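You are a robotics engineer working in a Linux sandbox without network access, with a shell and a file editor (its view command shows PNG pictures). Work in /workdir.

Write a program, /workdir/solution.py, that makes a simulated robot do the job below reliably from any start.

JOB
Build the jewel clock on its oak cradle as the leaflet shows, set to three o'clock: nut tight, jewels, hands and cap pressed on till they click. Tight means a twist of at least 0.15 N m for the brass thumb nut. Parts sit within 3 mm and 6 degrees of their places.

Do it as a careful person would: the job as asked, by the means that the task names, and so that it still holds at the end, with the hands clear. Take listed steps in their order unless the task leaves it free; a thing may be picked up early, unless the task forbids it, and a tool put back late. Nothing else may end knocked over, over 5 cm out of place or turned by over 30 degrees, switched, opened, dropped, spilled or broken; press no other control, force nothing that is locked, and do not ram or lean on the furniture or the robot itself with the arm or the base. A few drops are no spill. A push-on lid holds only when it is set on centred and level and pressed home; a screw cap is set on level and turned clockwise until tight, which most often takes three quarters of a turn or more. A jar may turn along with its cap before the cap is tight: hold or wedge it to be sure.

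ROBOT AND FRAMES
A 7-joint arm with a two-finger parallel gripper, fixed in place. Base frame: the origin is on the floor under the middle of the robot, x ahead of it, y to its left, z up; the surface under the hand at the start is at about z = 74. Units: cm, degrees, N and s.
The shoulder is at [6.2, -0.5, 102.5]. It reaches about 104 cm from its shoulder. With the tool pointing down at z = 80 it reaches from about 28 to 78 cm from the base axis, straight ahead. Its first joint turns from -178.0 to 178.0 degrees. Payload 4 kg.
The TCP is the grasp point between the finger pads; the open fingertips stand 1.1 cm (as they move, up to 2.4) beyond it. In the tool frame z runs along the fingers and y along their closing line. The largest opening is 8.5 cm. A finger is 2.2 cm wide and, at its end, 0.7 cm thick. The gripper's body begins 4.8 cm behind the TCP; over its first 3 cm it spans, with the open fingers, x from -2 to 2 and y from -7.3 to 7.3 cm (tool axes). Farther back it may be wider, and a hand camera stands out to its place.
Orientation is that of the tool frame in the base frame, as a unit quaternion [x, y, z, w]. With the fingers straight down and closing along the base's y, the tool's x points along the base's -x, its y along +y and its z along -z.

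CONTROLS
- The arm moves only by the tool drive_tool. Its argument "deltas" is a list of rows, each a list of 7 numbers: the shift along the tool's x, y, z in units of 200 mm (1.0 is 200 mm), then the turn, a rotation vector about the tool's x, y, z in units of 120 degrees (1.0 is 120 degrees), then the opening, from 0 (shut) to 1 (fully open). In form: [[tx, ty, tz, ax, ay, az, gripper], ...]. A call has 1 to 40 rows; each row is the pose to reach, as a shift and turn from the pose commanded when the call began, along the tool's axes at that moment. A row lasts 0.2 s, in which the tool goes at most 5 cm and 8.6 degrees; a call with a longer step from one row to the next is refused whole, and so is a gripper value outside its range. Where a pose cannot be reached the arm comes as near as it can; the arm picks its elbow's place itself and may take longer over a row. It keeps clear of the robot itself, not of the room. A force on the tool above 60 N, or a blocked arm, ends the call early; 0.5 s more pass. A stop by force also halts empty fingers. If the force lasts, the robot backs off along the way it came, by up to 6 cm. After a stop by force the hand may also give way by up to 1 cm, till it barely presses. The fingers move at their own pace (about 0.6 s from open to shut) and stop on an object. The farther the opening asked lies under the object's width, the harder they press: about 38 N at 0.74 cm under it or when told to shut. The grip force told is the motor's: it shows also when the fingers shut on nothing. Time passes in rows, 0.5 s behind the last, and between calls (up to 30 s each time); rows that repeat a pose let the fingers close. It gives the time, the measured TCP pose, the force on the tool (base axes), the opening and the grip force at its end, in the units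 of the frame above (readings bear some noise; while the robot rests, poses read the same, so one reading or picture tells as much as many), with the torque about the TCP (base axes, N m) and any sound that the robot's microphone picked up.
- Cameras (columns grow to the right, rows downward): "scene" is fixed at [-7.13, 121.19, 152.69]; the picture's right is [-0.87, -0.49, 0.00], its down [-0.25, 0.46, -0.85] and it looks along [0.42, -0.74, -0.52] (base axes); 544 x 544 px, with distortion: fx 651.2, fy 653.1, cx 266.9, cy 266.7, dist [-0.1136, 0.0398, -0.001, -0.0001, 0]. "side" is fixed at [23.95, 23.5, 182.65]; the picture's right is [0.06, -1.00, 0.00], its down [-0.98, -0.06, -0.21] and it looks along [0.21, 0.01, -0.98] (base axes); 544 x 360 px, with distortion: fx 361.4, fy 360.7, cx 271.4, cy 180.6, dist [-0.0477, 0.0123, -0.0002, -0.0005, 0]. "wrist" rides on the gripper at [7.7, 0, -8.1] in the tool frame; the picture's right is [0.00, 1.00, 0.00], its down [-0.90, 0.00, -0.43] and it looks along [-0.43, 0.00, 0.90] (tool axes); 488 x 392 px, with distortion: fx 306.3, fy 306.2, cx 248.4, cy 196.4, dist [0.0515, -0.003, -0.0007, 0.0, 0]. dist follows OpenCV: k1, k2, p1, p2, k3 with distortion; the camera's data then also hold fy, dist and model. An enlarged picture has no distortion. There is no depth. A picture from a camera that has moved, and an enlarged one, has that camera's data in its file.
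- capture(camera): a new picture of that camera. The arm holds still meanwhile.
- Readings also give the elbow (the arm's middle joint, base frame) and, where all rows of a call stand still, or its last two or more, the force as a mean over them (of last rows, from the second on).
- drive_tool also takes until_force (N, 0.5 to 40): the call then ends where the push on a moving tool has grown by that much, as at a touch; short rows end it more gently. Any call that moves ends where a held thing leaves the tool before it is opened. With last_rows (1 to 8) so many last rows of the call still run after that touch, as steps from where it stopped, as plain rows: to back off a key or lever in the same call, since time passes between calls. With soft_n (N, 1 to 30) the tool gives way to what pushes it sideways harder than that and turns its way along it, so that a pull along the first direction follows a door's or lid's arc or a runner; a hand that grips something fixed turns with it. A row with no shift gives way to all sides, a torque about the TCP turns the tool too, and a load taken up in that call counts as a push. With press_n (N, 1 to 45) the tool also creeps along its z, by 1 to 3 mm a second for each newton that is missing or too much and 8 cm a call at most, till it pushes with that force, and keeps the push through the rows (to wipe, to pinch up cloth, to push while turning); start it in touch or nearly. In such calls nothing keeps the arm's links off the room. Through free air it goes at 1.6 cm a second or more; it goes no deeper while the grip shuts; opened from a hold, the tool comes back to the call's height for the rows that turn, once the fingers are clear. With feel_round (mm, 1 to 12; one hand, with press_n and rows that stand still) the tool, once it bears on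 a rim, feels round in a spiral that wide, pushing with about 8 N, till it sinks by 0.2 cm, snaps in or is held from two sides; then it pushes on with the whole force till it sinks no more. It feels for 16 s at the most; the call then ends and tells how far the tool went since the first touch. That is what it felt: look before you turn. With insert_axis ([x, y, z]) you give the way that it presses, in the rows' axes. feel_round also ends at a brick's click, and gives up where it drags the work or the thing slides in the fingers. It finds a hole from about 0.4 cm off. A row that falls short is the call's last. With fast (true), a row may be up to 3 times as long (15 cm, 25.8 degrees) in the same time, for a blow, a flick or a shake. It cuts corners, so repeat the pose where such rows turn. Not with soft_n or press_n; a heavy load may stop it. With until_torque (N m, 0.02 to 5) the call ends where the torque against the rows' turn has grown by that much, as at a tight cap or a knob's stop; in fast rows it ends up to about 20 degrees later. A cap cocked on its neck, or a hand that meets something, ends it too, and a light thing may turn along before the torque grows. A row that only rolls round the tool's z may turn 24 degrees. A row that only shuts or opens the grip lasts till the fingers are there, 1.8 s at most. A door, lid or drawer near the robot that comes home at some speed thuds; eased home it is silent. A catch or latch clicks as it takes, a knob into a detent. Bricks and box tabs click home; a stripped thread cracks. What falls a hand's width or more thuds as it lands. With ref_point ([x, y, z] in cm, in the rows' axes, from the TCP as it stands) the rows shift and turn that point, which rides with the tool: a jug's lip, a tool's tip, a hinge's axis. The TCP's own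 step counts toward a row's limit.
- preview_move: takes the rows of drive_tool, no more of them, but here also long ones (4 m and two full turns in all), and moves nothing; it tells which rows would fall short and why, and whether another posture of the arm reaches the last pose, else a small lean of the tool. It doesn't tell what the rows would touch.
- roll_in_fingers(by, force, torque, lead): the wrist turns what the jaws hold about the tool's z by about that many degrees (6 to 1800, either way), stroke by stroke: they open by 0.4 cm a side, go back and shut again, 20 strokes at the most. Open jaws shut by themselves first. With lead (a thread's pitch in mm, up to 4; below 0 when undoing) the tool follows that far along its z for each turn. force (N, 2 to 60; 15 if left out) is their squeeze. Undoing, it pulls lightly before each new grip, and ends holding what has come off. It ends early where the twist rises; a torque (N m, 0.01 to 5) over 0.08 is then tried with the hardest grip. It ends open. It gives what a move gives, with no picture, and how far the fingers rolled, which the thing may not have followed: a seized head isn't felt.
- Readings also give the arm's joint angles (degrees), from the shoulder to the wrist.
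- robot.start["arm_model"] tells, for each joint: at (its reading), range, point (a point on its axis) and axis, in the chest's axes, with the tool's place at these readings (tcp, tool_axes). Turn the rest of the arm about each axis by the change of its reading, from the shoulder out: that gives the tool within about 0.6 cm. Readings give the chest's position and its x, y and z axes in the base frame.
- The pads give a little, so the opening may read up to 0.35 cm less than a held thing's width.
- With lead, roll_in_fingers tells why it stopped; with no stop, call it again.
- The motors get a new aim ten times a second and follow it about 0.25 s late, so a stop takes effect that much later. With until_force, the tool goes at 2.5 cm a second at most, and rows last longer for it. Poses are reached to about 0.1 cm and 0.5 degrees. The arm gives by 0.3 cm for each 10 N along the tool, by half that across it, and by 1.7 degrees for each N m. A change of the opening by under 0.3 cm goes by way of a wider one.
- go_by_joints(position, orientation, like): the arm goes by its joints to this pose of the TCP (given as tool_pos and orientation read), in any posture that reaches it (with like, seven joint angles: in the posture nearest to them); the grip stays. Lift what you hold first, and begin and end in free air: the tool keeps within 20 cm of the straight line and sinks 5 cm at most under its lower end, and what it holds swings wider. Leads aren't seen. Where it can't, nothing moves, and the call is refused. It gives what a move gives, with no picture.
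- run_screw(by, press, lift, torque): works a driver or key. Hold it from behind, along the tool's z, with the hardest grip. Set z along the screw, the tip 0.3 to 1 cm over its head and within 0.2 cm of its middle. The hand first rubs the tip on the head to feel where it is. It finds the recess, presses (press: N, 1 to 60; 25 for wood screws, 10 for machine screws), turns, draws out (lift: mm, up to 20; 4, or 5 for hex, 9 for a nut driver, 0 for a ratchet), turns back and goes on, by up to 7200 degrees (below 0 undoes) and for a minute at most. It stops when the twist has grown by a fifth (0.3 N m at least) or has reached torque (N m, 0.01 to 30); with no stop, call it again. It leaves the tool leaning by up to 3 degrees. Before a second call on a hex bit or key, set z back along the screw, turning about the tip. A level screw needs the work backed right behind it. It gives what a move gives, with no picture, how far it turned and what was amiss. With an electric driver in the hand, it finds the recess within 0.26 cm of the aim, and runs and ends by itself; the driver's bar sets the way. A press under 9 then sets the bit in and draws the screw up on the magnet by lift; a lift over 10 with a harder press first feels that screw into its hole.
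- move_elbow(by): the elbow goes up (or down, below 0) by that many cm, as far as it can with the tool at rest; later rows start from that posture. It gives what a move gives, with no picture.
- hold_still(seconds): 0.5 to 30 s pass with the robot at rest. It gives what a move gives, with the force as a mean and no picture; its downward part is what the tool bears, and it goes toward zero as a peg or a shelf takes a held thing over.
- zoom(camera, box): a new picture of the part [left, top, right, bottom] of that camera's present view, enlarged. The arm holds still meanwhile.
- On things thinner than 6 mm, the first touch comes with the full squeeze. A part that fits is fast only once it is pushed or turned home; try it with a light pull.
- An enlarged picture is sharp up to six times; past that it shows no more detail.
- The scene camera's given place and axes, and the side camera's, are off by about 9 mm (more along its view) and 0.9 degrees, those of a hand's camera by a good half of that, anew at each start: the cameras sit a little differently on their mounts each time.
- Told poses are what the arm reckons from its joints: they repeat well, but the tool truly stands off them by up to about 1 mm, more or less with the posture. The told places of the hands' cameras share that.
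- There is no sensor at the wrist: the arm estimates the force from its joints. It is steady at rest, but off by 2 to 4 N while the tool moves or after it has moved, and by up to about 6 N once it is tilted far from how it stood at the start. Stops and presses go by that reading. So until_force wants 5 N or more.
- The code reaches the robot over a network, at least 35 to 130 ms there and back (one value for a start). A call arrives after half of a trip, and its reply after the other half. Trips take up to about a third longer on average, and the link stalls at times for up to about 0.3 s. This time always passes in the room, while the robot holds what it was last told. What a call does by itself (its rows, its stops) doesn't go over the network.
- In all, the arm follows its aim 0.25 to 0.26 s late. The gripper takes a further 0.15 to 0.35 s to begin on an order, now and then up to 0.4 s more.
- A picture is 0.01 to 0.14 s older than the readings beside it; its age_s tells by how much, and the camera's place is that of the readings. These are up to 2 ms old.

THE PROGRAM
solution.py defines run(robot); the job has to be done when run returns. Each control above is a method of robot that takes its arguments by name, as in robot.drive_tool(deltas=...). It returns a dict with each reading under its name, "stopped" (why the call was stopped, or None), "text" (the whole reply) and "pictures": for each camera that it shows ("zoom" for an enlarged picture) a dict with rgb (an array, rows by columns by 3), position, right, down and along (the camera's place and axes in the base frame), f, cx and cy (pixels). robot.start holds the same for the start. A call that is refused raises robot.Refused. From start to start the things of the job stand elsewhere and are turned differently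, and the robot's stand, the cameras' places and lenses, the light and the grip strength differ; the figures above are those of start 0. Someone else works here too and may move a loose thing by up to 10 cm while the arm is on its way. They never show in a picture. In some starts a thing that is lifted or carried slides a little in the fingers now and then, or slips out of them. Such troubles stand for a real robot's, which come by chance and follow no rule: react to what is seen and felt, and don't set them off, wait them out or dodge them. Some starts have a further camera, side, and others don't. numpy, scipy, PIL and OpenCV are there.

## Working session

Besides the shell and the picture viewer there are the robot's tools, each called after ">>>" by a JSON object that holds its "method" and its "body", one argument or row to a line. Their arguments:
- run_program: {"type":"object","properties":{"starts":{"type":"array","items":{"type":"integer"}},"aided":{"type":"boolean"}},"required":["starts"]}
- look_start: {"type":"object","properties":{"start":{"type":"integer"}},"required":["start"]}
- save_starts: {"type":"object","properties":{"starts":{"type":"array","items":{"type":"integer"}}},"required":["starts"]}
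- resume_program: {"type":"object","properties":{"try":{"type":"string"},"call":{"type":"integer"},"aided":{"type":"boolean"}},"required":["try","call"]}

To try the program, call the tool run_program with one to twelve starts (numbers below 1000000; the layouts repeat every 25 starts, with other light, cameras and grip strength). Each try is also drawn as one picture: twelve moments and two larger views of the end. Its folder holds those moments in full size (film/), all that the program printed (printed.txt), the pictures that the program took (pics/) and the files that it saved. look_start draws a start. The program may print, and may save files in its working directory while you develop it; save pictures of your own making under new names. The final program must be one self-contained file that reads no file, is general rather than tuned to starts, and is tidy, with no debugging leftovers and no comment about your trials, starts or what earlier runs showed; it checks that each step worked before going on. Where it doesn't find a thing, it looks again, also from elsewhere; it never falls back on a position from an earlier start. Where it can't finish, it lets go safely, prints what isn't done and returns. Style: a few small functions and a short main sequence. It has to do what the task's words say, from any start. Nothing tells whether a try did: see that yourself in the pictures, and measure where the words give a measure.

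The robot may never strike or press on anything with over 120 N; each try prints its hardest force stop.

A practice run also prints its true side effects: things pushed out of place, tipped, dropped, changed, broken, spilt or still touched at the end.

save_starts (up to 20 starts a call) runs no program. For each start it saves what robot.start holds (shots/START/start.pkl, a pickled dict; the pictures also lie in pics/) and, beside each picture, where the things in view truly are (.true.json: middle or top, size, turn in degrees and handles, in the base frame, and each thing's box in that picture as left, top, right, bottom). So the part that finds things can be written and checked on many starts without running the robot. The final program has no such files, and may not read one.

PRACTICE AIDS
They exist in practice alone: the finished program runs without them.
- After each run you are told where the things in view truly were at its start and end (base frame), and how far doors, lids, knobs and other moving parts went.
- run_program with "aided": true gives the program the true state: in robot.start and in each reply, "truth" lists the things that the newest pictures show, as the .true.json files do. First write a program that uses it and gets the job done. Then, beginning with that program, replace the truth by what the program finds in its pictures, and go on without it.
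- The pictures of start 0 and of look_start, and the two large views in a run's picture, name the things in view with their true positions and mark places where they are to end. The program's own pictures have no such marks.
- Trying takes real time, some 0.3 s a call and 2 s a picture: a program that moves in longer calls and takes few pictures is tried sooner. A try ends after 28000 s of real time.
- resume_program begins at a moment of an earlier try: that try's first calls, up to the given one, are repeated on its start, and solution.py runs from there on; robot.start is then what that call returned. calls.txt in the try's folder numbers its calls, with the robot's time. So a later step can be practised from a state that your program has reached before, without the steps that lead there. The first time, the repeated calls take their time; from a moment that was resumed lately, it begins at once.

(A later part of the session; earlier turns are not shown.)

```bash
cd /workdir && cat src/e_setup.py src/f_survey.py src/g_parts.py
```

```text
# ---------------------------------------------------------------- getting to know the bench

def overhead(arm, point, height):
    """A whole picture taken straight down, with the point in its upper part, clear of the fingers."""
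    lean = np.degrees(np.arccos(arm.mount[2, 2]))
    inward = min(norm((point - SHOULDER)[:2]) - 0.27 * height, 70)
    spot = np.r_[SHOULDER[:2], point[2] + height] + inward * toward(azimuth(point))
    return pointing(spot, azimuth(point), lean) @ pose(-arm.mount[:3, 3])


def find_cradle(arm):
    """Looks down where the scene camera points, then around there, until the cradle shows."""
    scene, top = arm.robot.start["pictures"]["scene"], 77.5
    middle = scene["position"] + scene["along"] * (top - scene["position"][2]) / scene["along"][2]
    for k, (turn, radius) in enumerate([(5, 60), (30, 60), (-20, 60), (5, 45), (5, 75), (55, 60), (-45, 60)]):
        spot = np.r_[SHOULDER[:2], top] + radius * toward(azimuth(middle) + turn)
        (arm.move if k else arm.unwind)(overhead(arm, spot, 45))
        view = arm.picture()
        guesses = search([view], CRADLE, [pose(spot, yaw * Z) for yaw in range(0, 360, 3)], 20)
        rough = best_fit([view], CRADLE, guesses[:8], LEVEL)
        if support([view], CRADLE, rough)[0] > 0.45:
            return rough
    raise Trouble("the cradle is not to be seen")


def feel_height(arm, point):
    """Touches a level surface near the point with shut fingers and returns its height."""
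    arm.opening = 0
    above = pointing(point + (fingertip(0) + 0.7) * Z, azimuth(point))
    arm.move(nudged(above, 3 * Z), above)
    if not arm.move(nudged(above, -1.3 * Z), step=0.1, until_force=6):
        raise Trouble("the cradle's top was not felt")
    height = arm.picture().tool[2, 3] - fingertip(0)
    arm.move(nudged(above, 6 * Z))
    return height


def calibrate(arm, cradle):
    """Fits the camera's true seat on the hand and the cradle's pose to views of the pocket from all round."""
    views, matches, mounts = [], [], []
    for distance, heading, lean, aside in [(30, 0, 0, 11), (30, 0, 0, -11), (19, 0, 0, 0), (21, 80, 0, 0),
                                           (21, -80, 0, 0), (23, 0, 22, 0)]:
        arm.move(arm.viewpoint(cradle[:3, 3], distance, heading, lean, aside))
        view = arm.picture(apply(cradle, 0.8 * X), 6)
        guesses = [nudged(cradle, turn=yaw * Z) for yaw in (-2, 0, 2)]
        seen = best_fit([view], POCKET, search([view], POCKET, guesses, 2.5), LEVEL)
        if support([view], POCKET, seen)[0] > 0.5:
            points, pixels, normals, _, offsets, strengths = view.match(POCKET, seen, 2)
            matches.append((apply(inv(seen), points), pixels + normals * offsets[:, None], normals * strengths[:, None]))
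            views.append(view)
            mounts.append(inv(arm.reading()) @ view.told)
    if len(views) < 5:
        raise Trouble("the cradle's pocket does not show clearly")

    def misses(x):
        for view in views:
            view.camera = view.told @ pose(x[:3], x[3:6])
        T = nudged(cradle, x[6:9], x[9] * Z)
        return np.concatenate([((v.project(apply(T, p)) - at) * n).sum(1) for v, (p, at, n) in zip(views, matches)])

    mean = np.mean(mounts, 0)
    arm.mount = pose(mean[:3, 3], turn_of(mean))
    x = least_squares(misses, np.zeros(10), loss="soft_l1").x
    trace("calibrated", x, np.std(misses(x)))
    rise = feel_height(arm, apply(nudged(cradle, x[6:9], x[9] * Z), -6 * X)) - cradle[2, 3]
    x = np.insert(least_squares(lambda x: misses(np.insert(x, 8, rise)), np.delete(x, 8), loss="soft_l1").x, 8, rise)
    arm.fix = pose(x[:3], x[3:6])
    trace("calibrated", x, np.std(misses(x)))
    return nudged(cradle, x[6:9], x[9] * Z)


# ---------------------------------------------------------------- the survey: where each kind of part may lie

PER_CM = 6
PLAN = np.stack(np.meshgrid(np.arange(-22, 24, 1 / PER_CM), np.arange(-57, 57, 1 / PER_CM), BOARD_Z + 0.7, indexing="ij"), -1)[:, :, 0]
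ON_CLOCK = (abs(PLAN[..., 0] - 1) < 10.5) & (abs(PLAN[..., 1]) < 9.5)
PLAN[ON_CLOCK, 2] = 1.3
ON_BOARD = (abs(PLAN[..., 0]) < 14) & (abs(abs(PLAN[..., 1]) - 25) < 13)
WOOD = np.array([0.86, 0.725, 0.51])
HUES = {"red": 33, "orange": 56, "yellow": 89, "green": 140, "blue": -73, "purple": -42}


def blurred(image, cm):
    return cv2.GaussianBlur(image, (0, 0), cm * PER_CM)


def all_round(image, radius):
    """For each spot, the values at twelve places round it, in rising order."""
    image = blurred(image, 0.1 * radius)
    return np.sort([np.roll(image, np.round(toward(a)[:2] * radius * PER_CM).astype(int), (0, 1)) for a in range(0, 360, 30)], 0)


def stands_out(image, radius, around):
    return blurred(image, 0.45 * radius) - all_round(image, around)[-3]


def tint(lab, hue, spread=12):
    return norm(lab[..., 1:]) * np.exp(-0.5 * (wrap(np.degrees(np.arctan2(lab[..., 2], lab[..., 1])) - hue) / spread) ** 2)


def without_glare(image):
    """Fills the white spot that the light leaves on a glossy top."""
    return cv2.morphologyEx(image, cv2.MORPH_CLOSE, cv2.getStructuringElement(cv2.MORPH_ELLIPSE, (9, 9)))


def likenesses(lab):
    """For each kind of part, how much each spot of a plan view looks like it; 1 is a good match."""
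    light, colour = lab[..., 0], norm(lab[..., 1:])
    rubber = np.exp(-(norm((lab - np.float32([46, 33, 26])) * np.float32([0.5, 1, 1])) / 17) ** 2)
    jewels = {name: stands_out(without_glare(tint(lab, hue)), 1, 1.9) / 45 for name, hue in HUES.items()}
    peaks = {name: cv2.dilate(likeness, np.ones((PER_CM + 1,) * 2)) for name, likeness in jewels.items()}
    return {**{name: jewels[name] * (peaks[name] == np.max([*peaks.values()], 0)) for name in HUES},
            "cap": stands_out(without_glare(tint(lab, 5, 15)), 0.7, 1.5) / 35,
            "ring": stands_out(rubber, 1.2, 2.1) / 0.7,
            "washer": stands_out(light - 2 * colour, 1.2, 2.2) / 45,
            "nut": np.minimum(stands_out(-light, 0.3, 0.85), blurred(tint(lab, 92, 20), 0.7) - 12) / 25,
            "hand": np.minimum(stands_out(-light, 0.7, 1.6), stands_out(-light - 2 * colour, 0.7, 1.6)) / 35,
            "movement": stands_out(-light - colour, 2.6, 5) / 45,
            "face": all_round(tint(lab, -40, 25), 4.6)[3] / 18}


def plan_view(view, cradle):
    """The picture laid flat on the bench in the cradle's frame, where it holds, and the gains that make the board's colour true."""
    pixels = view.project(apply(cradle, PLAN)).astype(np.float32)
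    finger_row = view.project(apply(view.tool, [1.3, 4, 1.3]))[1]
    seen = (pixels > 8).all(-1) & (pixels < (view.size[0] - 8, finger_row - 8)).all(-1)
    rgb = cv2.remap(view.rgb, pixels[..., 0], pixels[..., 1], cv2.INTER_LINEAR, borderMode=cv2.BORDER_REPLICATE)
    gains = WOOD / np.median(rgb[ON_BOARD & seen], 0)
    return to_lab(rgb * gains), seen, gains


class Survey:
    """Maps of the likeness to each kind of part over the bench."""

    def __init__(self, arm, cradle):
        self.arm, self.cradle, self.maps, self.gains, self.rounds = arm, cradle, {}, None, 0
        x, y = PLAN[..., 0], PLAN[..., 1]
        self.open = (x > TABLE_EDGE) & ((x < 20.5) | (abs(y) > 25)) & ((y < 42) | (x < 0))

    def look(self, spots):
        self.arm.opening = FULL_OPENING
        self.arm.move(nudged(self.arm.at, max(0, self.cradle[2, 3] + 15 - self.arm.at[2, 3]) * Z))
        fresh, covered = {}, False
        for spot in spots:
            self.arm.move(overhead(self.arm, spot, 42))
            lab, seen, self.gains = plan_view(self.arm.picture(), self.cradle)
            covered = covered | seen
            for kind, likeness in likenesses(lab).items():
                fresh[kind] = np.maximum(fresh.get(kind, 0), likeness * seen * self.open)
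        self.maps = {kind: np.where(covered, fresh[kind], self.maps.get(kind, 0)) for kind in fresh}

    def look_around(self, point):
        self.look([point + side * toward(azimuth(point) + 90) for side in (-9, 9)])

    def look_everywhere(self):
        """Each round looks from other places, so that glare and shadows move."""
        shift = 6 * toward(130 * self.rounds) * (self.rounds > 0)
        self.rounds += 1
        places = [(8, 16), (4, 42), (-16, 42), (-18, 16), (-18, -10), (-16, -34), (4, -40), (8, -16)]
        self.look([apply(self.cradle, shift + (x, y, BOARD_Z)) for x, y in places])

    def near(self, point, radius):
        return norm((apply(self.cradle, PLAN) - point)[..., :2]) < radius

    def forget(self, point, radius):
        near = self.near(point, radius)
        for likeness in self.maps.values():
            likeness[near] = 0

    def expect(self, kind, point):
        self.maps[kind] = np.maximum(self.maps[kind], blurred(self.near(point, 0.5) * 6.0, 0.4))

    def spots(self, kind, least):
        """The likely places of a kind of part, best first, and their likenesses."""
        likeness = self.maps[kind]
        peak = (likeness == cv2.dilate(likeness, np.ones((3 * PER_CM + 1,) * 2))) & (likeness > least)
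        order = np.argsort(-likeness[peak])
        return apply(self.cradle, PLAN[peak][order]), likeness[peak][order]


# ---------------------------------------------------------------- the parts, in the leaflet's order

@dataclass(eq=False)
class Part:
    name: str
    kind: str            # which map of the survey shows it
    shape: Shape
    turns: list          # the ways it may lie
    seat: np.ndarray     # its place in the clock's frame
    mark: Shape          # what shows that place while the part hangs over it
    entry: float         # how far above its seat it comes free
    width: float         # across the round side that the fingers take
    side: tuple          # from where to where that side reaches, along the part's axis
    keep: float          # the fingers stay above this height of the part while they fit it
    folds: int = 0       # in how many turns about its axis it looks much the same; 0 if its turn is free
    short: float = 0     # how far above its seat it is let go
    shut: float = 0      # the opening asked while it is held
    straddle: float = 0  # the opening with which the fingertips press on its top
    clicks: bool = False

    @property
    def middle(self):
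        return np.mean(self.side) * Z

    @property
    def radius(self):
        return norm(self.shape.corners[:, :2]).max()

    @property
    def corners(self):
        """The shape's corners and the middle of its foot."""
        return np.r_[self.shape.corners, [0 * Z]]


def turns(yaws, *tilts):
    return [pose(turn=yaw * Z) @ pose(turn=tilt) for tilt in tilts for yaw in yaws]


def propped(yaws):
    return [tilt @ T for T in turns(yaws, 0 * X) for tilt in turns([0], 0 * X, 15 * X, -15 * X, 15 * Y, -15 * Y)]


FLAT = turns([0], 0 * X) + turns(range(0, 360, 15), 25 * Y, 90 * Y)
TUMBLED = turns([0], 0 * X, 180 * X) + turns(range(0, 360, 15), 90 * Y)
STREWN = [T @ pose(turn=roll * X) for pitch, roll in [(0, 0), (-9, 0), (-18, 0), (8, 180), (8, 90), (8, -90), (-8, 35), (-8, -35)]
          for T in turns(range(0, 360, 5), pitch * Y)]

PARTS = [
    Part("movement", "movement", MOVEMENT, propped(range(0, 90, 6)) + turns(range(0, 360, 6), 90 * X), pose(-2 * Z), POCKET,
         entry=2.0, width=0.8, side=(2.5, 4.6), keep=2.5, folds=4, straddle=1.3),
    Part("rubber ring", "ring", RING, FLAT, pose(-0.4 * Z), SHAFT_IN_POCKET,
         entry=5.6, width=2.35, side=(-0.3, 0.4), keep=-0.3, short=0.75, shut=1.8, straddle=1.2),
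    Part("face", "face", FACE, propped(range(0, 30, 3)), pose(), None,
         entry=5.2, width=4.4, side=(0.75, 1.6), keep=0.75, folds=12, straddle=1.5),
    Part("washer", "washer", WASHER, FLAT, pose(1.6 * Z), SHAFT_IN_BOSS,
         entry=3.6, width=2.75, side=(-0.3, 0.4), keep=-0.3, short=0.75, straddle=1.2),
    Part("nut", "nut", NUT, FLAT, pose(2.0 * Z), SHAFT_IN_BOSS,
         entry=3.2, width=2.35, side=(0, 0.8), keep=0.1, short=0.5, straddle=1.2),
    *[Part(f"{colour} jewel at {hour or 12}", colour, JEWEL, TUMBLED, pose(SOCKETS[hour]), FACE,
           entry=0.5, width=2.0, side=(0.15, 1.24), keep=0.6, clicks=True) for hour, colour in enumerate(2 * list(HUES))],
    Part("hour hand", "hand", HOUR, STREWN, pose(2.95 * Z, -90 * Z), FACE,
         entry=2.3, width=1.6, side=(0.1, 0.85), keep=0.2, folds=1, straddle=0.75, clicks=True),
    Part("minute hand", "hand", MINUTE, STREWN, pose(3.85 * Z), FACE,
         entry=1.4, width=1.6, side=(0.1, 0.85), keep=0.2, folds=1, straddle=0.55, clicks=True),
    Part("cap", "cap", CAP, TUMBLED, pose(4.8 * Z), FACE,
         entry=0.5, width=1.35, side=(0, 0.95), keep=0.15, clicks=True),
]
```

```bash
cd /workdir && cat src/h_bench.py src/i_grasp.py
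```

```text
# ---------------------------------------------------------------- the bench: what stands in the hand's way

SLACK = 1.3  # how much wider than a part the fingers open to take it
FURNITURE = np.array([(-99, 99, -99, 99, BENCH_Z), (-16, 16, -40, 40, BOARD_Z), (0, 99, 42.5, 99, 4.5),
                      (-99, 99, -99, -58, 99)])  # table, board, tray and wall: x and y from and to, and the top
CRADLE_BLOCK = np.array([(-9.2, 11.2, -9.2, 9.2, 0)])
BULK = {"face": [(9.2, 0.6), (2.3, 1.6)], "movement": [(3.4, 1.6), (0.6, 7.2)], "ring": [(1.2, 0.4)], "washer": [(1.4, 0.4)],
        "nut": [(1.2, 0.8)], "hand": [(0.8, 0.9)], "cap": [(0.7, 1.3)], **{colour: [(1.0, 1.7)] for colour in HUES}}


def hand_points(width, slack=SLACK):
    """Points on the fingers, open and shut on this width, then points that keep the rest of the hand 1 cm clear."""
    tip, near = fingertip(width), width / 2
    pads = [(x, s * y, z) for x in (-1.1, -0.55, 0, 0.55, 1.1) for s in (-1, 1)
            for y, z in [(near, tip), (near + 0.7, tip), (near + slack / 2 + 0.75, tip - 0.05), (near + slack / 2 + 1.7, tip - 1.5)]]
    links = [(x, s * y, z) for x in (-2.6, 0, 2.6) for s in (-1, 1) for y, z in [(near + 4.5, -1), (1.5, -1), (7.5, -4), (4, -4)]]
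    body = [r * toward(a) + z * Z for r, z in [(4.8, -7), (5, -12), (5.5, -18), (5.5, -26), (6, -33)] for a in range(0, 360, 45)]
    fittings = [(x, y, z) for x, z in [(10.2, -8), (7.5, -6), (-7, -8), (9, -16)] for y in (-2.5, 2.5)]
    return np.array(pads), np.array(links + body + fittings)


def gaps_to_blocks(points, blocks):
    x, y, z = np.moveaxis(points, -1, 0)[..., None]
    x0, x1, y0, y1, top = blocks.T
    return np.maximum(np.max([x0 - x, x - x1, y0 - y, y - y1], 0) - 0.1, z - top)


class Bench:
    """What is known of the bench: the clock so far, the loose parts and the part in the fingers."""

    def __init__(self, arm):
        self.arm = arm
        self.frame = self.clock = calibrate(arm, find_cradle(arm))
        self.survey = Survey(arm, self.frame)
        self.survey.look_everywhere()
        self.todo = list(PARTS)
        self.part = self.held = None  # the part in the fingers and its pose in the tool's frame
        self.lost_at = None
        self.runout = 0 * Z  # where the shaft stands in the face's hole

    def seat(self, part):
        return self.clock @ pose(self.runout * (part.seat[2, 3] > 2.5)) @ part.seat

    def near_clock(self, point):
        return point is not None and norm((point - self.clock[:3, 3])[:2]) < 12

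    def on_clock(self, points):
        return (abs(apply(inv(self.clock), points)[..., :2] - (1, 0)) < (10.5, 9.5)).all(-1)

    def loose(self, kind):
        """Where parts of this kind seem to lie on the bench."""
        spots = self.survey.spots(kind, 0.45)[0]
        return spots[~self.on_clock(spots)]

    def fitted(self):
        return [part for part in PARTS if part not in self.todo]

    def has(self, shape):
        return any(part.shape is shape for part in self.fitted())

    def posts(self, own=()):
        """All but the thing at the points own, as upright cylinders in the base frame: x, y, radius and top."""
        things = [(apply(self.clock, (9.9, y, 0)), [(0.4, 1.5)]) for y in (-1.45, 1.45)]
        things += [(self.seat(part)[:3, 3], BULK[part.kind]) for part in self.fitted()]
        things += [(apply(self.clock, socket), [(1.1, 0.45)]) for socket in SOCKETS if self.has(FACE)]
        for kind in dict.fromkeys(part.kind for part in self.todo):
            count, rise = {"face": (1, 0.5), "movement": (1, 0), "ring": (1, 1.3), "washer": (1, 1.3)}.get(kind, (4, 0))
            things += [(spot + (rise - 0.7) * Z, np.add(BULK[kind], (0.1, 0))) for spot in self.loose(kind)[:count]
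                       if all(norm((spot - point)[:2]) > 1.2 for point in own)]
        things += [(apply(self.frame, (-11.5, y, BOARD_Z)), [(0.4, 1.8)]) for y in (24.5, 30.5)]  # the ring's and washer's pegs
        return np.array([(*foot[:2], radius, foot[2] + height) for foot, bulk in things for radius, height in bulk])

    def gaps(self, points, posts):
        """Roughly how far each point is from the nearest thing."""
        local = apply(inv(self.frame), points)
        x, y, z = np.moveaxis(local, -1, 0)[..., None]
        leaflet = np.max([20.5 + 0.45 * z - x, abs(y) - 29, z - 26], 0)
        rounds = np.maximum(norm(points[..., None, :2] - posts[:, :2]) - posts[:, 2] - 0.2, points[..., 2:] - posts[:, 3])
        cradle = gaps_to_blocks(apply(inv(self.clock), points), CRADLE_BLOCK)
        return np.concatenate([gaps_to_blocks(local, FURNITURE), cradle, rounds, leaflet], -1).min(-1)

    def aloft(self, T):
        """The pose raised till the hand and its load pass over everything: low, but high near the shaft and the tray."""
        pads, rest = hand_points(max(self.arm.width, self.arm.opening if self.part is None else 0))
        load = apply(self.held, self.part.corners) if self.part else pads
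        points = apply(T, np.r_[pads, rest + 0.5 * Z, load])
        local = apply(inv(self.frame), points)
        shaft = self.clock[:3, 3:].T if self.has(MOVEMENT) else self.loose("movement")[:1]
        tall = (norm(points[:, None, :2] - shaft[:, :2]) < 4).any(1) | (local[:, 0] > -3) & (local[:, 1] > 39.5)
        return nudged(T, max(0, (np.where(tall, 6.4 + 0.6 * self.has(CAP), 3.2) - local[:, 2]).max()) * Z)

    def rise(self):
        self.arm.move(self.aloft(self.arm.at))

    def travel(self, goal):
        """Up, across and down to the goal."""
        if abs(self.arm.reply["joint angles"][2]) > 35:
            self.rise()
            self.arm.raise_elbow()
        start = self.aloft(self.arm.at)
        path = [start] + line_to(start, self.aloft(goal), 2.8 if self.part else 4.0)
        heights = np.array([self.aloft(T)[2, 3] for T in path])
        heights[:-1] = np.maximum(heights[:-1], heights[1:])
        heights[1:] = np.maximum(heights[1:], heights[:-1])
        heights = np.minimum(np.maximum.accumulate(heights), np.maximum.accumulate(heights[::-1])[::-1])
        path = [nudged(T, (height - T[2, 3]) * Z) for T, height in zip(path, heights)]
        self.arm.move(path[0], *path, path[-1], goal, step=3.0 if self.part else 4.6)

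    def look_at(self, point, half):
        """Two enlarged pictures of a place, from either side."""
        distance, views = max(22, 2.6 * half), []
        for aside in (-distance / 4, distance / 4):
            self.travel(self.arm.viewpoint(point, distance, aside=aside))
            views.append(self.arm.picture(point, half))
        return views

    def look_across(self, point, half):
        """Up to two slanting pictures of a place, from the left and from the right."""
        views, posts, hand = [], self.posts(), hand_points(FULL_OPENING)[1]
        for side in (-1, 1):
            poses = [self.arm.viewpoint(point, max(20, 2.6 * half), side * heading, -17) for heading in (90, 60, 120, 30)]
            for T in [T for T in poses if self.gaps(apply(T, hand), posts).min() > 1][:1]:
                self.travel(T)
                views.append(self.arm.picture(point, half))
        return views


# ---------------------------------------------------------------- finding things

FAINT, CLEAR = 0.45, 0.55  # the share of its outline that must show of a part on the bench, and on the patterned clock


def tilt_of(T):
    return np.degrees(np.arccos(np.clip(T[2, 2], -1, 1)))


def lowest(part, T):
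    return apply(T, part.corners)[:, 2].min()


def darkness(view, point):
    """How light the picture is at a point, as a share of what lies around it."""
    def light(radius):
        pixels = view.project(point + np.array([radius * toward(angle) for angle in range(0, 360, 20)]))
        return np.median([view.lab[v, u, 0] for u, v in pixels.clip(0, view.size - 1).astype(int)])
    return light(0.45) / light(1.8)


def colour_of(views, bench, T):
    """The name of the colour of the jewel at this pose."""
    points = apply(T, (JEWEL.points - 0.8 * Z) * 0.8 + 0.8 * Z)
    rgb = [view.rgb[v, u] for view in views for u, v in view.project(points).clip(0, view.size - 1).astype(int)]
    lab = to_lab(np.array([rgb]) * bench.survey.gains)
    return max(HUES, key=lambda name: tint(lab, HUES[name]).sum())


def fit_lying(views, bench, shape, ways, centre, spot, span):
    """The best fit of a shape that lies on the bench in one of these ways, with its centre near the spot."""
    guesses = []
    for way in ways:
        T = pose(turn=turn_of(bench.frame)) @ way
        guesses.append(nudged(T, np.r_[(spot - apply(T, centre))[:2], spot[2] - 0.9 - apply(T, shape.corners)[:, 2].min()]))
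    return best_fit(views, shape, search(views, shape, guesses, span, 1.4)[:12])


def fit_hand(views, bench, spot):
    """Finds a dark hub first and then the blade on it; returns which hand it is and its pose."""
    hub = fit_lying(views, bench, HUB, FLAT, 0.42 * Z, spot, 2.5)
    centre = apply(hub, 0.42 * Z)
    trace("hub", support(views, HUB, hub)[0], np.array([darkness(view, centre) for view in views]))
    if min(darkness(view, centre) for view in views) > 0.65:
        return HUB, hub
    guesses = [pose(centre) @ way @ pose(-0.42 * Z) for way in STREWN]
    fits = [(shape, best_fit(views, shape, search(views, shape, guesses, 0.3, 0.6)[:12])) for shape in (HOUR, MINUTE)]
    return max(fits, key=lambda fit: support(views, *fit)[1])


def is_plausible(views, bench, part, T):
    """A part is not sunk into the face; a jewel has its colour, and a hand its hub."""
    if bench.has(FACE) and norm((T - bench.clock)[:2, 3]) < 8 and lowest(part, T) < bench.clock[2, 3] + 0.2:
        return False
    if part.shape is JEWEL:
        trace("colour", colour_of(views, bench, T))
        return colour_of(views, bench, T) == part.kind
    return part.kind != "hand" or support(views, HUB, T)[0] > 0.4


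def recognise(views, bench, part, spot):
    """The part's pose near the spot, or None if the pictures show something else; and whether that is in doubt."""
    shape = part.shape
    if part.kind == "hand":
        shape, T = fit_hand(views, bench, spot)
    else:
        T = fit_lying(views, bench, shape, part.turns, min(part.middle[2], 1) * Z, spot, 1.5 + 0.3 * min(part.radius, 7))
    if part.folds > 1:
        T = best_fit(views, shape, [T @ pose(turn=360 * k / part.folds * Z) for k in range(part.folds)])
    share = support(views, shape, T)[0]
    trace("recognise", part.name, shape is part.shape, share, rel(shown(views, shape, T), bench.frame)); LOG and LOG[-1].update(spot=spot)
    if shape is not part.shape or share < (CLEAR if bench.on_clock(spot) else FAINT) or not is_plausible(views, bench, part, T):
        return None, shape is not HUB and 0.35 < share < 0.68
    return settle(views, bench, part, T), share < 0.68 or tilt_of(T) > 20


def settle(views, bench, part, T):
    """A part that lies nearly level lies quite level: on the table, the board, a peg, the cradle or the face."""
    rest = round(tilt_of(T) / 90) * 90
    if abs(tilt_of(T) - rest) < (4 if part.folds else 9):
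        T = nudged(T, turn=swing(T[:3, 2], unit(T[:3, 2] * ((1, 1, 0) if rest == 90 else Z))))
        rise = min(bench.frame[2, 3] + np.array([BENCH_Z, BOARD_Z, BOARD_Z + 1, -0.4, 0, 0.6]) - lowest(part, T), key=abs)
        if abs(rise) < 0.45:
            T = refine(views, part.shape, nudged(T, rise * Z), SLIDE)
    return T


def examine(bench, part, spot):
    point, half = spot + (part.shape is MOVEMENT) * 2 * Z, min(part.radius + 2.2, 12.5)
    views = bench.look_at(point, half)
    T, in_doubt = recognise(views, bench, part, spot)
    return recognise(views + bench.look_across(point, half), bench, part, spot)[0] if in_doubt else T


def likeliest(bench, part, failed):
    """The best place to look next and its worth; places on the clock, far from a loss or tried before count less."""
    spots, worth = bench.survey.spots(part.kind, 0.25)

    def near(points, radius):
        return sum(norm((spots - point)[:, :2]) < radius for point in points)

    worth = worth - 0.6 * near(failed, 1.5) - 9 * near([bench.seat(other)[:3, 3] for other in bench.fitted()[3:]], 1.4)
    worth -= bench.on_clock(spots) * (0.2 if bench.near_clock(bench.lost_at) else 1) + 0.4 * near(apply(bench.clock, SOCKETS), 1)
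    if bench.lost_at is not None:
        worth -= norm((spots - bench.lost_at)[:, :2]) / 100
    return (spots[worth.argmax()], worth.max()) if worth.max(initial=-9) > -2 else (None, 0)


def find(bench, part):
    """Tries the likely places in turn, and looks over the bench again when they fail."""
    failed = []
    for _ in range(5):
        for _ in range(4):
            spot, worth = likeliest(bench, part, failed)
            if spot is None:
                break
            trace("try", worth, apply(inv(bench.frame), spot))
            T = examine(bench, part, spot)
            if T is not None:
                bench.lost_at = None
                return T
            failed.append(spot)
            if worth > 0.6:
                bench.survey.look_around(spot)
        bench.survey.look_everywhere()
    raise Trouble("it is nowhere to be seen")


def find_clock(bench):
    """Finds the cradle, or the face on it, again after it may have been moved."""
    shape, folds = (FACE_ON_CRADLE, 12) if bench.has(FACE) else (CRADLE, 1)
    views = bench.look_at(bench.clock[:3, 3], 15)
    T, _ = track(views, shape, [bench.clock @ pose(turn=yaw * Z) for yaw in range(0, 360 // folds, 3)], 11, SLIDE)
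    T = best_fit(views, shape, [T @ pose(turn=360 * k / folds * Z) for k in range(folds)], SLIDE)
    trace("clock", support(views, shape, T)[0], rel(T, bench.clock))
    if support(views, shape, T)[0] > 0.4 and (norm((T - bench.clock)[:3, 3]) > 0.25 or norm(turn_of(inv(bench.clock) @ T)) > 1):
        bench.clock = T


# ---------------------------------------------------------------- choosing a hold

LEANS = (-35, 55)  # how far the hand can lean, with its camera underneath and on top
FLATS = [22.5 + 45 * k for k in range(-4, 4)]  # held from these headings, a clock hand's hub does not turn in the fingers
SHIFTS = np.array([(x, 0, z) for x in np.arange(-1.5, 1.6, 0.25) for z in np.arange(-0.4, 1.3, 0.05)])


def lean_of(T):
    return np.degrees(np.arctan2(T[2, 0], -T[2, 2]))


def approaches(bench, T, headings=None):
    """The ways to come at a part from above: cost, and the tool's heading and angle in the part's frame."""
    level = np.cross(T[:3, 2], Z) if 5 < tilt_of(T) < 175 else bench.frame[:3, 1]
    for heading in headings or bearing(level @ T[:3, :3]) + np.arange(0, 360, 15):
        for angle in range(-180, 180, 5):
            tool = T @ pointing((0, 0, 0), heading, angle)
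            if abs(tool[2, 1]) < 0.25 and LEANS[0] - 1 < lean_of(tool) < LEANS[1] + 1 and reachable(tool @ pose(-3 * Z)):
                yield abs(tilt_and_heading(tool)[1]) / 150 + 2 * abs(tool[2, 1]) + abs(lean_of(tool)) / 100, heading, angle


def hold_at(bench, part, T, posts, heading, angle, up, keep):
    """The best hold from one direction whose fingers stay above keep along up: its cost and the tool in the part's frame."""
    G, tip = pointing(part.middle, heading, angle) @ pose(-fingertip(part.width) * Z), fingertip(part.width)
    pads, rest = hand_points(part.width)
    pads = pads + SHIFTS[:, None]
    line = apply(inv(G), np.linspace(*part.side, 15)[:, None] * Z) - SHIFTS[:, None]
    inside = np.minimum(1.1 - abs(line[..., 0]), tip - line[..., 2] + 0.15 * abs(np.cos(np.radians(angle))))
    contact = (inside / 0.3).clip(0, 1).mean(1)
    clash = np.maximum(0.12 - bench.gaps(apply(T @ G, pads), posts).min(1), keep - (apply(G, pads) @ up).min(1))
    own = apply(inv(G), part.shape.points[::2]) if part.folds else np.zeros((1, 3))
    own = own[abs(abs(own[:, 1]) - part.width / 2 - 0.8) < 0.7] - SHIFTS[:, None]
    clash = np.maximum(clash, 0.12 + np.minimum(1.1 - abs(own[..., 0]), tip - own[..., 2]).max(1, initial=-1))
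    cost = 3 * (1 - contact) + 10 * (0.3 - contact).clip(0) + 20 * clash.clip(0) + 0.4 * abs(SHIFTS[:, 0])
    G = G @ pose(SHIFTS[cost.argmin()])
    return cost.min() + 3 * max(0, -bench.gaps(apply(T @ G, rest), posts).min()), G


def best_hold(bench, part, T, options, limit):
    """Picks among (cost, heading, angle, up, keep) options; returns the tool's pose in the part's frame, or None, and up."""
    posts, best = bench.posts(apply(T, np.r_[part.shape.points[::3], [part.middle]])), (limit, None, None)
    for extra, *option in sorted(options, key=lambda option: option[0]):
        if extra > best[0] - 0.5:
            break
        cost, G = hold_at(bench, part, T, posts, *option)
        if cost < 4.5 and cost + extra < best[0] and reachable(T @ G) and reachable(nudged(T @ G, 7 * Z)):
            best = (cost + extra, G, option[2]); note = cost, extra, option[:2], lean_of(T @ G), tilt_and_heading(T @ G)[1]
    trace("hold", *(note if best[1] is not None else ["none"]))
    return best[1:]


def plan_fitting(bench, part, T):
    """A hold in which the part can go straight to its seat, or None."""
    options = []
    for cost, heading, angle in approaches(bench, T, FLATS if part.kind == "hand" else None):
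        tool = bench.seat(part) @ pointing(3 * Z, heading, angle)
        if part.folds:
            blade_hidden = part.kind == "hand" and abs(heading) > 30
            cost += abs(tilt_and_heading(tool)[1]) / 150 + blade_hidden + 9 * (not reachable(tool) or not reachable(nudged(tool, 8 * Z)))
        if abs(angle) <= 30:
            options.append((cost + abs(angle) / 15, heading, angle, Z, part.keep))
    return best_hold(bench, part, T, options, 7)[0]


def plan_turning(bench, part, T):
    """A hold in which the part can be set down upright, or else on its side, and its direction that will then be up."""
    options = []
    for cost, heading, angle in approaches(bench, T):
        for rest, more in [(0, 0), (90, 4), (-90, 4), (180, 8)]:
            lean = np.clip(wrap(angle - rest), *LEANS)
            askew = abs(wrap(angle - rest - lean))
            up = (pointing(0 * Z, heading, angle) @ inv(pointing(0 * Z, 0, lean)))[:3, 2]
            floor = (part.corners @ up).min()
            if askew <= 15 and (rest == 0 or floor > -max(1.6, part.width * 0.8) or part.shape is MOVEMENT):
                options.append((cost + more + askew / 8 + abs(lean) / 60, heading, angle, up, floor + 0.1))
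    return best_hold(bench, part, T, options, 16)


# ---------------------------------------------------------------- taking and setting down

def pick(bench, part, T, G, twist=0):
    """Looks once more from just above, takes the part and lifts it; a twist first frees it from a catch."""
    arm = bench.arm
    arm.opening = part.width + SLACK
    bench.travel(nudged(T @ G, 5 * Z))
    view = arm.picture(apply(T, part.middle), min(part.radius + 1.2, 7))
    seen, share = track([view], part.shape, [T], 0.6, SLIDE if part.folds or tilt_of(T) % 180 > 5 else SLIDE[:5] + (99,))
    trace("above", share, rel(seen, T), rel(view.tool, arm.at))
    if share < 0.38:
        raise Trouble("it has been moved")
    arm.move(nudged(seen @ G, 2.2 * Z))
    if arm.move(seen @ G, step=0.5, until_force=9) and arm.at[2, 3] > (seen @ G)[2, 3] + 0.25:
        raise Miss("the fingers met something")
    held = inv(arm.at) @ seen
    arm.grip(part.shut)
    trace("grip", arm.width, arm.reply["gripper_force"])
    if abs(arm.width - part.width + 0.05) > 0.35:
        arm.grip(part.width + SLACK)
        raise Miss("the fingers missed it")
    bench.part, bench.held = part, nudged(held, -apply(held, part.middle)[1] * Y)
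    bench.survey.forget(apply(seen, part.middle), 1.5 if part.kind == "hand" else part.radius + 0.6)
    if twist:
        arm.roll(twist, step=2); say(arm, "twist")
    arm.move(nudged(arm.at, 2.5 * Z), step=1)


def let_go(bench, slack):
    """Eases any push and opens the fingers a little."""
    arm = bench.arm
    if norm((arm.reading() - arm.at)[:3, 3]) > 0.12:
        arm.move(arm.reading())
    arm.grip(arm.width + slack)
    bench.part = bench.held = None


def free_spot(bench, lean):
    """The tool's pose that stands its load on a clear part of the board, where the hand can lean either way."""
    part, posts, rest, best = bench.part, bench.posts(), hand_points(bench.part.width)[1], (-np.inf, None)
    for x, y, heading in product(range(-12, 13, 2), (*range(-36, -12, 2), *range(14, 37, 2)), (0, -40, 40, -80, 80)):
        spot = apply(bench.frame, (x, y, BOARD_Z))
        room = min((norm(posts[:, :2] - spot[:2]) - posts[:, 2]).min(), abs(y) - 9.5, 17 - abs(x), 41 - abs(y)) - part.radius
        worth = min(room, 4) - abs(norm((spot - SHOULDER)[:2]) - 50) / 5 - norm(spot - bench.arm.at[:3, 3]) / 50 - abs(heading) / 40
        if worth > best[0]:
            tool = pointing(spot, azimuth(spot) + heading, lean)
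            T = tool @ bench.held
            tool = nudged(tool, np.r_[(spot - apply(T, part.middle))[:2], spot[2] - lowest(part, T)])
            worth += 2 * bench.gaps(apply(tool, rest), posts).clip(max=0).min()
            if worth > best[0] and reachable(tool) and reachable(nudged(tool, 8 * Z)):
                best = worth, tool
    if best[1] is None:
        raise Trouble("there is no room to set it down")
    trace("spot", best[0], lean, rel(best[1], bench.frame)[:3], tilt_and_heading(best[1])[1])
    return best[1]


def set_down(bench, up=Z):
    """Stands the held part on the board, with its direction up as nearly upward as the hand can lean."""
    arm, part = bench.arm, bench.part
    up = bench.held[:3, :3] @ up
    tool = free_spot(bench, np.clip(np.degrees(np.arctan2(up[0], -up[2])), *LEANS))
    spot = apply(tool @ bench.held, part.middle)
    bench.travel(nudged(tool, 1.3 * Z))
    arm.move(nudged(tool, -0.1 * Z), step=0.25, until_force=6); say(arm, "down")
    let_go(bench, SLACK)
    bench.survey.expect(part.kind, spot)
    arm.move(nudged(arm.at, 2.5 * Z), step=1.5)


def plan_shove(bench, part, T):
    """The shut hand's poses before and after a short push that brings a part onto more open ground."""
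    centre, own = apply(T, part.middle), apply(T, part.shape.points[::3])
    posts, best = bench.posts(np.r_[own, [centre]]), (-np.inf, None, None)
    pads, rest = hand_points(0, 0)
    foot, top = own[:, 2].min(), own[norm((own - centre)[:, :2]) < part.width / 2 + 0.1, 2].max()
    around = np.r_[centre[:2], foot + 0.3] + np.array([(part.width / 2 + 1.4) * toward(a) for a in range(0, 360, 30)])
    for heading in range(0, 360, 15):
        way = 1.8 * toward(heading)
        blocked = bench.gaps(own + way + 0.25 * Z, posts).min() < 0 or apply(inv(bench.frame), centre + way)[0] < TABLE_EDGE + 1.5
        room = bench.gaps(around + way, posts).clip(-0.5, 0.3).mean()
        for tip in np.arange(foot + 0.15, top - 0.2, 0.05):
            behind = np.r_[centre[:2], tip + fingertip(0)] - (part.width / 2 + 1.1) * toward(heading)
            start = pointing(behind, azimuth(centre) + (heading - azimuth(centre)) % 180 - 90)
            path = [nudged(start, k * (way + 0.4 * toward(heading))) for k in (0, 0.5, 1)]
            if all(bench.gaps(apply(P, pads), posts).min() > 0.12 and bench.gaps(apply(P, rest), posts).min() > 0 for P in path):
                if room > best[0] and not blocked and reachable(path[0]) and reachable(path[-1]):
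                    best = room, path[0], path[-1]
                break
    if best[1] is None:
        raise Trouble("the fingers cannot get at it")
    trace("shove", best[0], rel(best[1], bench.frame)[:3], rel(best[2], bench.frame)[:3])
    return best[1:]


def shove(bench, part, T):
    arm, (start, end) = bench.arm, plan_shove(bench, part, T)
    arm.opening = 0
    bench.travel(nudged(start, 2 * Z))
    if not arm.move(start, step=0.4, until_force=7):
        arm.move(end, step=0.25, until_force=7); say(arm, "shoved")
    bench.rise()
    bench.survey.look_around(apply(T, part.middle))
    bench.lost_at = apply(T, part.middle)
```

```bash
cd /workdir && cat src/j_fit.py src/k_main.py
```

```text
# ---------------------------------------------------------------- fitting a part

def look_in_hand(bench, views):
    """Measures how the part now sits in the fingers: it may have turned as they shut, or slid since."""
    part, tool = bench.part, views[0].tool
    pivot = apply(bench.held, part.middle)
    rolls = (0, -14, 14) if part.keep < 0 else (0,)
    yaws = (0, -4, 4) if part.folds > 1 else (0,)
    guesses = [tool @ pose(pivot + slide * Z, (roll, pitch, 0)) @ pose(-pivot) @ bench.held @ pose(turn=yaw * Z)
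               for slide in (0, 0.5, 1.0) for pitch in (0, -10, 10) for roll in rolls for yaw in yaws]
    T, share = track(views, part.shape, guesses, 0.7, (0, 0, 10, 0.7, 0.7, 99 * (part.folds < 2)))
    trace("in hand", share, rel(inv(tool) @ T @ inv(bench.held) @ pose(pivot), pose(pivot)), bench.arm.width)
    if share < 0.4:
        raise Trouble("it does not show clearly in the fingers")
    bench.held = inv(tool) @ T
    for view in views:
        view.covers.append((part.shape, T))


def tool_on_seat(bench):
    """Where the tool stands when its load is seated; a round part is turned so that the fingers have room."""
    part, posts = bench.part, bench.posts()
    pads = hand_points(part.width, 0.8)[0]
    tools = [bench.seat(part) @ pose(turn=spin * Z) @ inv(bench.held) for spin in ([0] if part.folds else range(0, 360, 15))]
    posts = posts[(posts[:, 3] > apply(tools[0], pads)[:, 2].min() + 0.3) & (norm(posts[:, :2] - bench.seat(part)[:2, 3]) > 2)]

    def cost(tool):
        room = (norm(apply(tool, pads[pads[:, 2] > 1.5])[:, None, :2] - posts[:, :2]) - posts[:, 2]).min(initial=0.9)
        return abs(tilt_and_heading(tool)[1]) / 100 - 3 * room + 9 * (not reachable(tool) or not reachable(nudged(tool, 8 * Z)))

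    return min(tools, key=cost)


def line_up(bench):
    """Hangs the part over its seat, looks at both, and returns the tool's pose that seats it."""
    arm, part = bench.arm, bench.part
    tool, height = tool_on_seat(bench), part.entry + (1.3 if part.folds > 1 else 1.8)
    bench.travel(nudged(tool, height * Z))
    for _ in range(3):
        if abs(arm.width - part.width) > 0.45:
            raise Trouble("it is no longer between the fingers")
        middle = apply(arm.at @ bench.held, part.middle)
        views = [arm.picture(middle - 1.5 * Z, 8 if part.clicks or part.folds else 4.5),
                 arm.picture(middle, min(part.width / 2 + 1.2, 4) if part.folds < 2 else 5)]
        look_in_hand(bench, views)
        if part.mark:
            clock, share = track(views[:1], part.mark, [bench.clock], 0.6, SLIDE if part.mark in (POCKET, FACE) else SLIDE[:5] + (99,))
            trace("mark", share, rel(clock, bench.clock))
            if share < 0.3:
                raise Trouble("its seat is not where it was")
            bench.clock = clock
        now, seat = arm.at @ bench.held, bench.seat(part)
        if not part.folds:
            seat = nudged(now, (seat - now)[:3, 3], swing(now[:3, 2], Z))
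        tool = seat @ inv(bench.held)
        off = inv(arm.at) @ nudged(tool, height * Z)
        if norm(tilt_and_heading(tool)[0]) > 42 or not reachable(tool):
            raise Trouble("it sits askew in the fingers")
        if norm(off[:3, 3]) < 0.6 and norm(turn_of(off)) < 8:
            break
        arm.move(nudged(tool, height * Z))
    return tool


def push_on(bench, tool):
    """Lowers the part onto its seat, feeling for the hole if it catches; returns whether it got there."""
    arm, part, snaps = bench.arm, bench.part, bench.arm.snaps

    def gap():
        return arm.reading()[2, 3] - tool[2, 3] - part.short

    def home():
        return arm.snaps > snaps if part.clicks else gap() < 0.3

    arm.move(nudged(tool, (part.entry + 0.5) * Z))
    arm.move(nudged(tool, (part.short - 0.3) * Z), step=0.2, until_force=7); say(arm, "in"); trace("gap", gap(), (arm.reading() - tool)[:2, 3])
    if part.keep < 0:  # a thin part that is past the shaft's tip slides down by itself
        return gap() + part.short < part.entry - 1.2
    for push in (12, 18):
        if home():
            break
        if gap() < 0.3:
            arm.move(nudged(arm.at, -0.8 * Z), step=0.1, until_force=push)
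        else:
            arm.drive([arm.at] * 3, press_n=push - 3, feel_round=2.5, insert_axis=(-arm.at[2, :3]).tolist())
        say(arm, f"push {push}"); trace("gap", gap(), (arm.reading() - tool)[:2, 3])
    return home()


def mount(bench):
    """Puts the held part on its seat and lets go of it."""
    arm, part = bench.arm, bench.part
    for _ in range(3):
        if push_on(bench, line_up(bench)):
            if part.shape is NUT:  # a quarter turn starts it on the thread
                axis = bench.clock[:3, 3]
                arm.drive([pose(axis - 0.008 * k * Z, -6.5 * k * Z) @ pose(-axis) @ arm.at for k in range(1, 15)], until_torque=0.15)
                say(arm, "first turn")
            let_go(bench, 0.8); say(arm, "let go")
            return
        arm.move(nudged(arm.at, (part.entry + 1) * Z), step=0.5)
    raise Trouble("it does not go on")


def tighten(bench):
    """Runs the nut down stroke by stroke, till it has twice stood a slow pull well over the twist asked."""
    arm, axis = bench.arm, bench.clock[:3, 3]
    grasp = pointing(axis + (2.17 + fingertip(2.35)) * Z, azimuth(axis) + 120)
    arm.opening, snug, pulls = 3.5, False, 0
    bench.travel(nudged(grasp, 2 * Z))
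    for _ in range(28):
        arm.move(grasp, step=1)
        arm.grip(0)
        if abs(arm.width - 2.3) > 0.3:
            arm.grip(3.5)
            raise Trouble("the fingers missed it")
        if snug:  # a weak grip slips round the nut sooner than a strong one
            snug = arm.roll(58, step=1.5, until_torque=np.clip(0.12 + 0.004 * arm.reply["gripper_force"], 0.19, 0.3).item()); say(arm, "pull")
            pulls += snug
        else:
            snug = arm.roll(240, until_torque=0.13); say(arm, "stroke")
        arm.grip(3.5)
        if pulls == 2:
            return
        arm.roll((tilt_and_heading(arm.at)[1] - 120 + 330) % 360 - 330)
    raise Trouble("it does not come tight")


def press_on_top(bench, part):
    """Presses on a part with the fingertips."""
    arm, seat, snaps = bench.arm, bench.seat(part)[:3, 3], bench.arm.snaps
    top = 1.6 if part.shape is MOVEMENT else part.corners[:, 2].max()
    tool = pointing(seat + (top + fingertip(part.straddle)) * Z, azimuth(seat))
    arm.opening = part.straddle
    bench.travel(nudged(tool, (part.entry + 0.8) * Z))
    for push in (8, 13, 18) if part.clicks else (7,):
        arm.move(nudged(tool, -(0.04 * push) * Z), step=0.2 if push < 9 else 0.1, until_force=push); say(arm, f"tamp {part.name} {push}")
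        trace("top", arm.reading()[2, 3] - tool[2, 3])
        if arm.snaps > snaps:
            break
    bench.rise()


def is_near(T, seat, part, rise):
    """Whether a part lies on its seat, or at most rise above it."""
    off = inv(seat) @ T
    askew = tilt_of(off) > 3 + 11 * rise or part.folds > 1 and abs(turn_of(off)[2]) > 4.5
    return norm(off[:2, 3]) < 0.4 and -0.35 < off[2, 3] < rise and not askew


def on_seat(bench, part, rise=0.22):
    """Measures the part on its seat from two sides, and with it where the clock now stands; returns its pose or None."""
    views = bench.look_at(apply(bench.seat(part), part.middle), np.clip(part.radius + 2, 5.5, 10))
    if bench.has(FACE):
        bench.clock = track(views, FACE, [bench.clock], 0.5, SLIDE)[0]
    shape, seat = (BARE_SHAFT, bench.clock) if part.shape is MOVEMENT else (part.shape, bench.seat(part))
    guesses = [seat @ pose(turn=yaw * Z) for yaw in (range(0, 360, 2) if part.kind == "hand" else [0])]
    T = shown(views, shape, best_fit(views, shape, search(views, shape, guesses, 0.4, 1.0)[:5] + [seat], (0, 0, 0, 2, 2, 0)))
    trace("seated", part.name, support(views, shape, T)[0], rel(T, seat))
    if support(views, shape, T)[0] < CLEAR or not is_near(T, seat, part, rise):
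        return None
    if part.shape in (MOVEMENT, FACE):
        bench.clock = nudged(bench.clock, (T - seat)[:3, 3] * (1, 1, 0), turn_of(T @ inv(seat)) * Z * (part.shape is FACE))
    elif part.shape is RING:
        bench.clock = track(views, BARE_SHAFT, [bench.clock], 0.4, SLIDE[:5] + (99,))[0]
    elif part.shape in (NUT, HOUR, MINUTE):
        bench.runout = (apply(inv(bench.clock), T[:3, 3]) * (1, 1, 0)).clip(-0.15, 0.15); trace("runout", bench.runout)
    return T


def check_time(bench, part, T):
    """Takes a clock hand off again if it does not point to its hour."""
    error = turn_of(inv(bench.seat(part)) @ T)[2]
    if abs(error) > 4:
        level = bench.seat(part) @ pose(turn=error * Z)
        holds = [pointing((part.keep + fingertip(part.width)) * Z, heading) for heading in FLATS]
        pick(bench, part, level, min(holds, key=lambda G: abs(tilt_and_heading(level @ G)[1])), twist=8)
        raise Trouble("it points the wrong way")


def secure(bench, part):
    """Makes sure that the part is home; for a jewel, its click tells that."""
    if part.shape is NUT:
        tighten(bench)
    bench.rise()
    if part.shape is JEWEL:
        return
    T = on_seat(bench, part)
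    if T is None:
        press_on_top(bench, part)
        T = on_seat(bench, part)
    if T is None:
        raise Trouble("it is not on its seat")
    if part.kind == "hand":
        check_time(bench, part, T)


def loose_catches(bench):
    return sum(part.clicks for part in bench.fitted()) - (bench.arm.snaps - bench.arm.pops)


def review(bench):
    """Looks the clock over: what has come off is to be done again, and what has not clicked is pressed home."""
    views, rises = bench.look_at(bench.clock[:3, 3] + Z, 9.5), {}
    bench.clock = track(views, FACE, [bench.clock], 0.5, SLIDE)[0]
    for part in [part for part in bench.fitted()[::-1] if part.clicks]:
        T = shown(views, part.shape, refine(views, part.shape, bench.seat(part), LEVEL))
        trace("review", part.name, support(views, part.shape, T)[0], rel(T, bench.seat(part))[[0, 1, 2, 5]])
        if support(views, part.shape, T)[0] > CLEAR and is_near(T, bench.seat(part), part, 0.6):
            rises[part] = (T - bench.seat(part))[2, 3]
            for view in views:
                view.covers.append((part.shape, T))
        elif loose_catches(bench) > 0:
            bench.todo = [other for other in PARTS if other in bench.todo or other is part]
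            bench.lost_at = bench.seat(part)[:3, 3]
    covered = {HOUR: bench.has(MINUTE), MINUTE: bench.has(CAP)}
    for part in sorted(rises, key=rises.get, reverse=True):
        if loose_catches(bench) > 0 and not covered.get(part.shape):
            press_on_top(bench, part)
    if bench.lost_at is not None:
        bench.survey.look_around(bench.lost_at)


# ---------------------------------------------------------------- the job

def recover(bench):
    """Gets the hand empty and clear, and looks at what has changed."""
    arm, part = bench.arm, bench.part
    here = np.r_[apply(arm.at, 2 * Z)[:2], bench.frame[2, 3] + BOARD_Z]
    if part and abs(arm.width - part.width) < 0.45:
        set_down(bench)
    else:
        bench.part = bench.held = None
        bench.rise()
        bench.survey.look_around(here)
        bench.lost_at = here
    if bench.near_clock(here):
        find_clock(bench)


def attempt(bench, part, awkward):
    """Brings the part one step on: out of a tight place, upright, or onto its seat; returns whether it is fitted."""
    if not bench.near_clock(bench.lost_at) or on_seat(bench, part, 0.7) is None:
        T = find(bench, part)
        hold, up = plan_fitting(bench, part, T), None
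        if hold is None:
            hold, up = plan_turning(bench, part, T)
        if hold is None or awkward:
            shove(bench, part, T)
            return False
        pick(bench, part, T, hold)
        if up is not None:
            set_down(bench, up)
            return False
        mount(bench)
    bench.lost_at = None
    secure(bench, part)
    return True


def install(bench, part):
    """Fits a part, and starts over when something goes wrong."""
    trouble, misses = None, 0
    for _ in range(16):
        try:
            if trouble:
                recover(bench)
            trouble, awkward, misses = None, misses == 2, misses % 2
            if attempt(bench, part, awkward):
                return
            checkpoint(bench, "turned " + part.name)
        except Trouble as new:
            trouble, misses = new, misses + isinstance(new, Miss)
            print(f"{part.name}: {trouble}"); trace("TROUBLE", part.name, trouble)
    raise Trouble(f"the {part.name} could not be fitted")


def build(bench):
    for _ in range(len(PARTS) + 8):
        if bench.todo:
            TAG[0] = bench.todo[0].name; checkpoint(bench, "next " + bench.todo[0].name)
            install(bench, bench.todo[0])
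            bench.todo.pop(0)
            if loose_catches(bench) > 0 or not bench.todo:
                TAG[0] = "review"; checkpoint(bench, "review")
                review(bench)


def stand_clear(bench):
    """Sets down what the fingers still hold and lifts the hand away."""
    try:
        if bench.part:
            recover(bench)
        bench.rise()
        bench.arm.move(nudged(bench.arm.at, 5 * Z))
    except Trouble as trouble:
        print(f"Could not stand clear: {trouble}")


def main(robot):
    try:
        bench = restore(robot, BLOB) if BLOB else Bench(Arm(Proxy(robot)))
    except Trouble as trouble:
        print(f"Nothing is fitted: {trouble}")
        return
    try:
        build(bench)
    except Trouble as trouble:
        print(f"Stopped: {trouble}")
    stand_clear(bench)
    undone = [part.name for part in bench.todo] + ["a click that was not heard"] * (loose_catches(bench) > 0)
    print("Not done: " + ", ".join(undone) if undone else "The clock is built and shows three o'clock.")


def run(robot):
    try:
        main(robot)
    except Exception:
        traceback.print_exc()
    dump()
```

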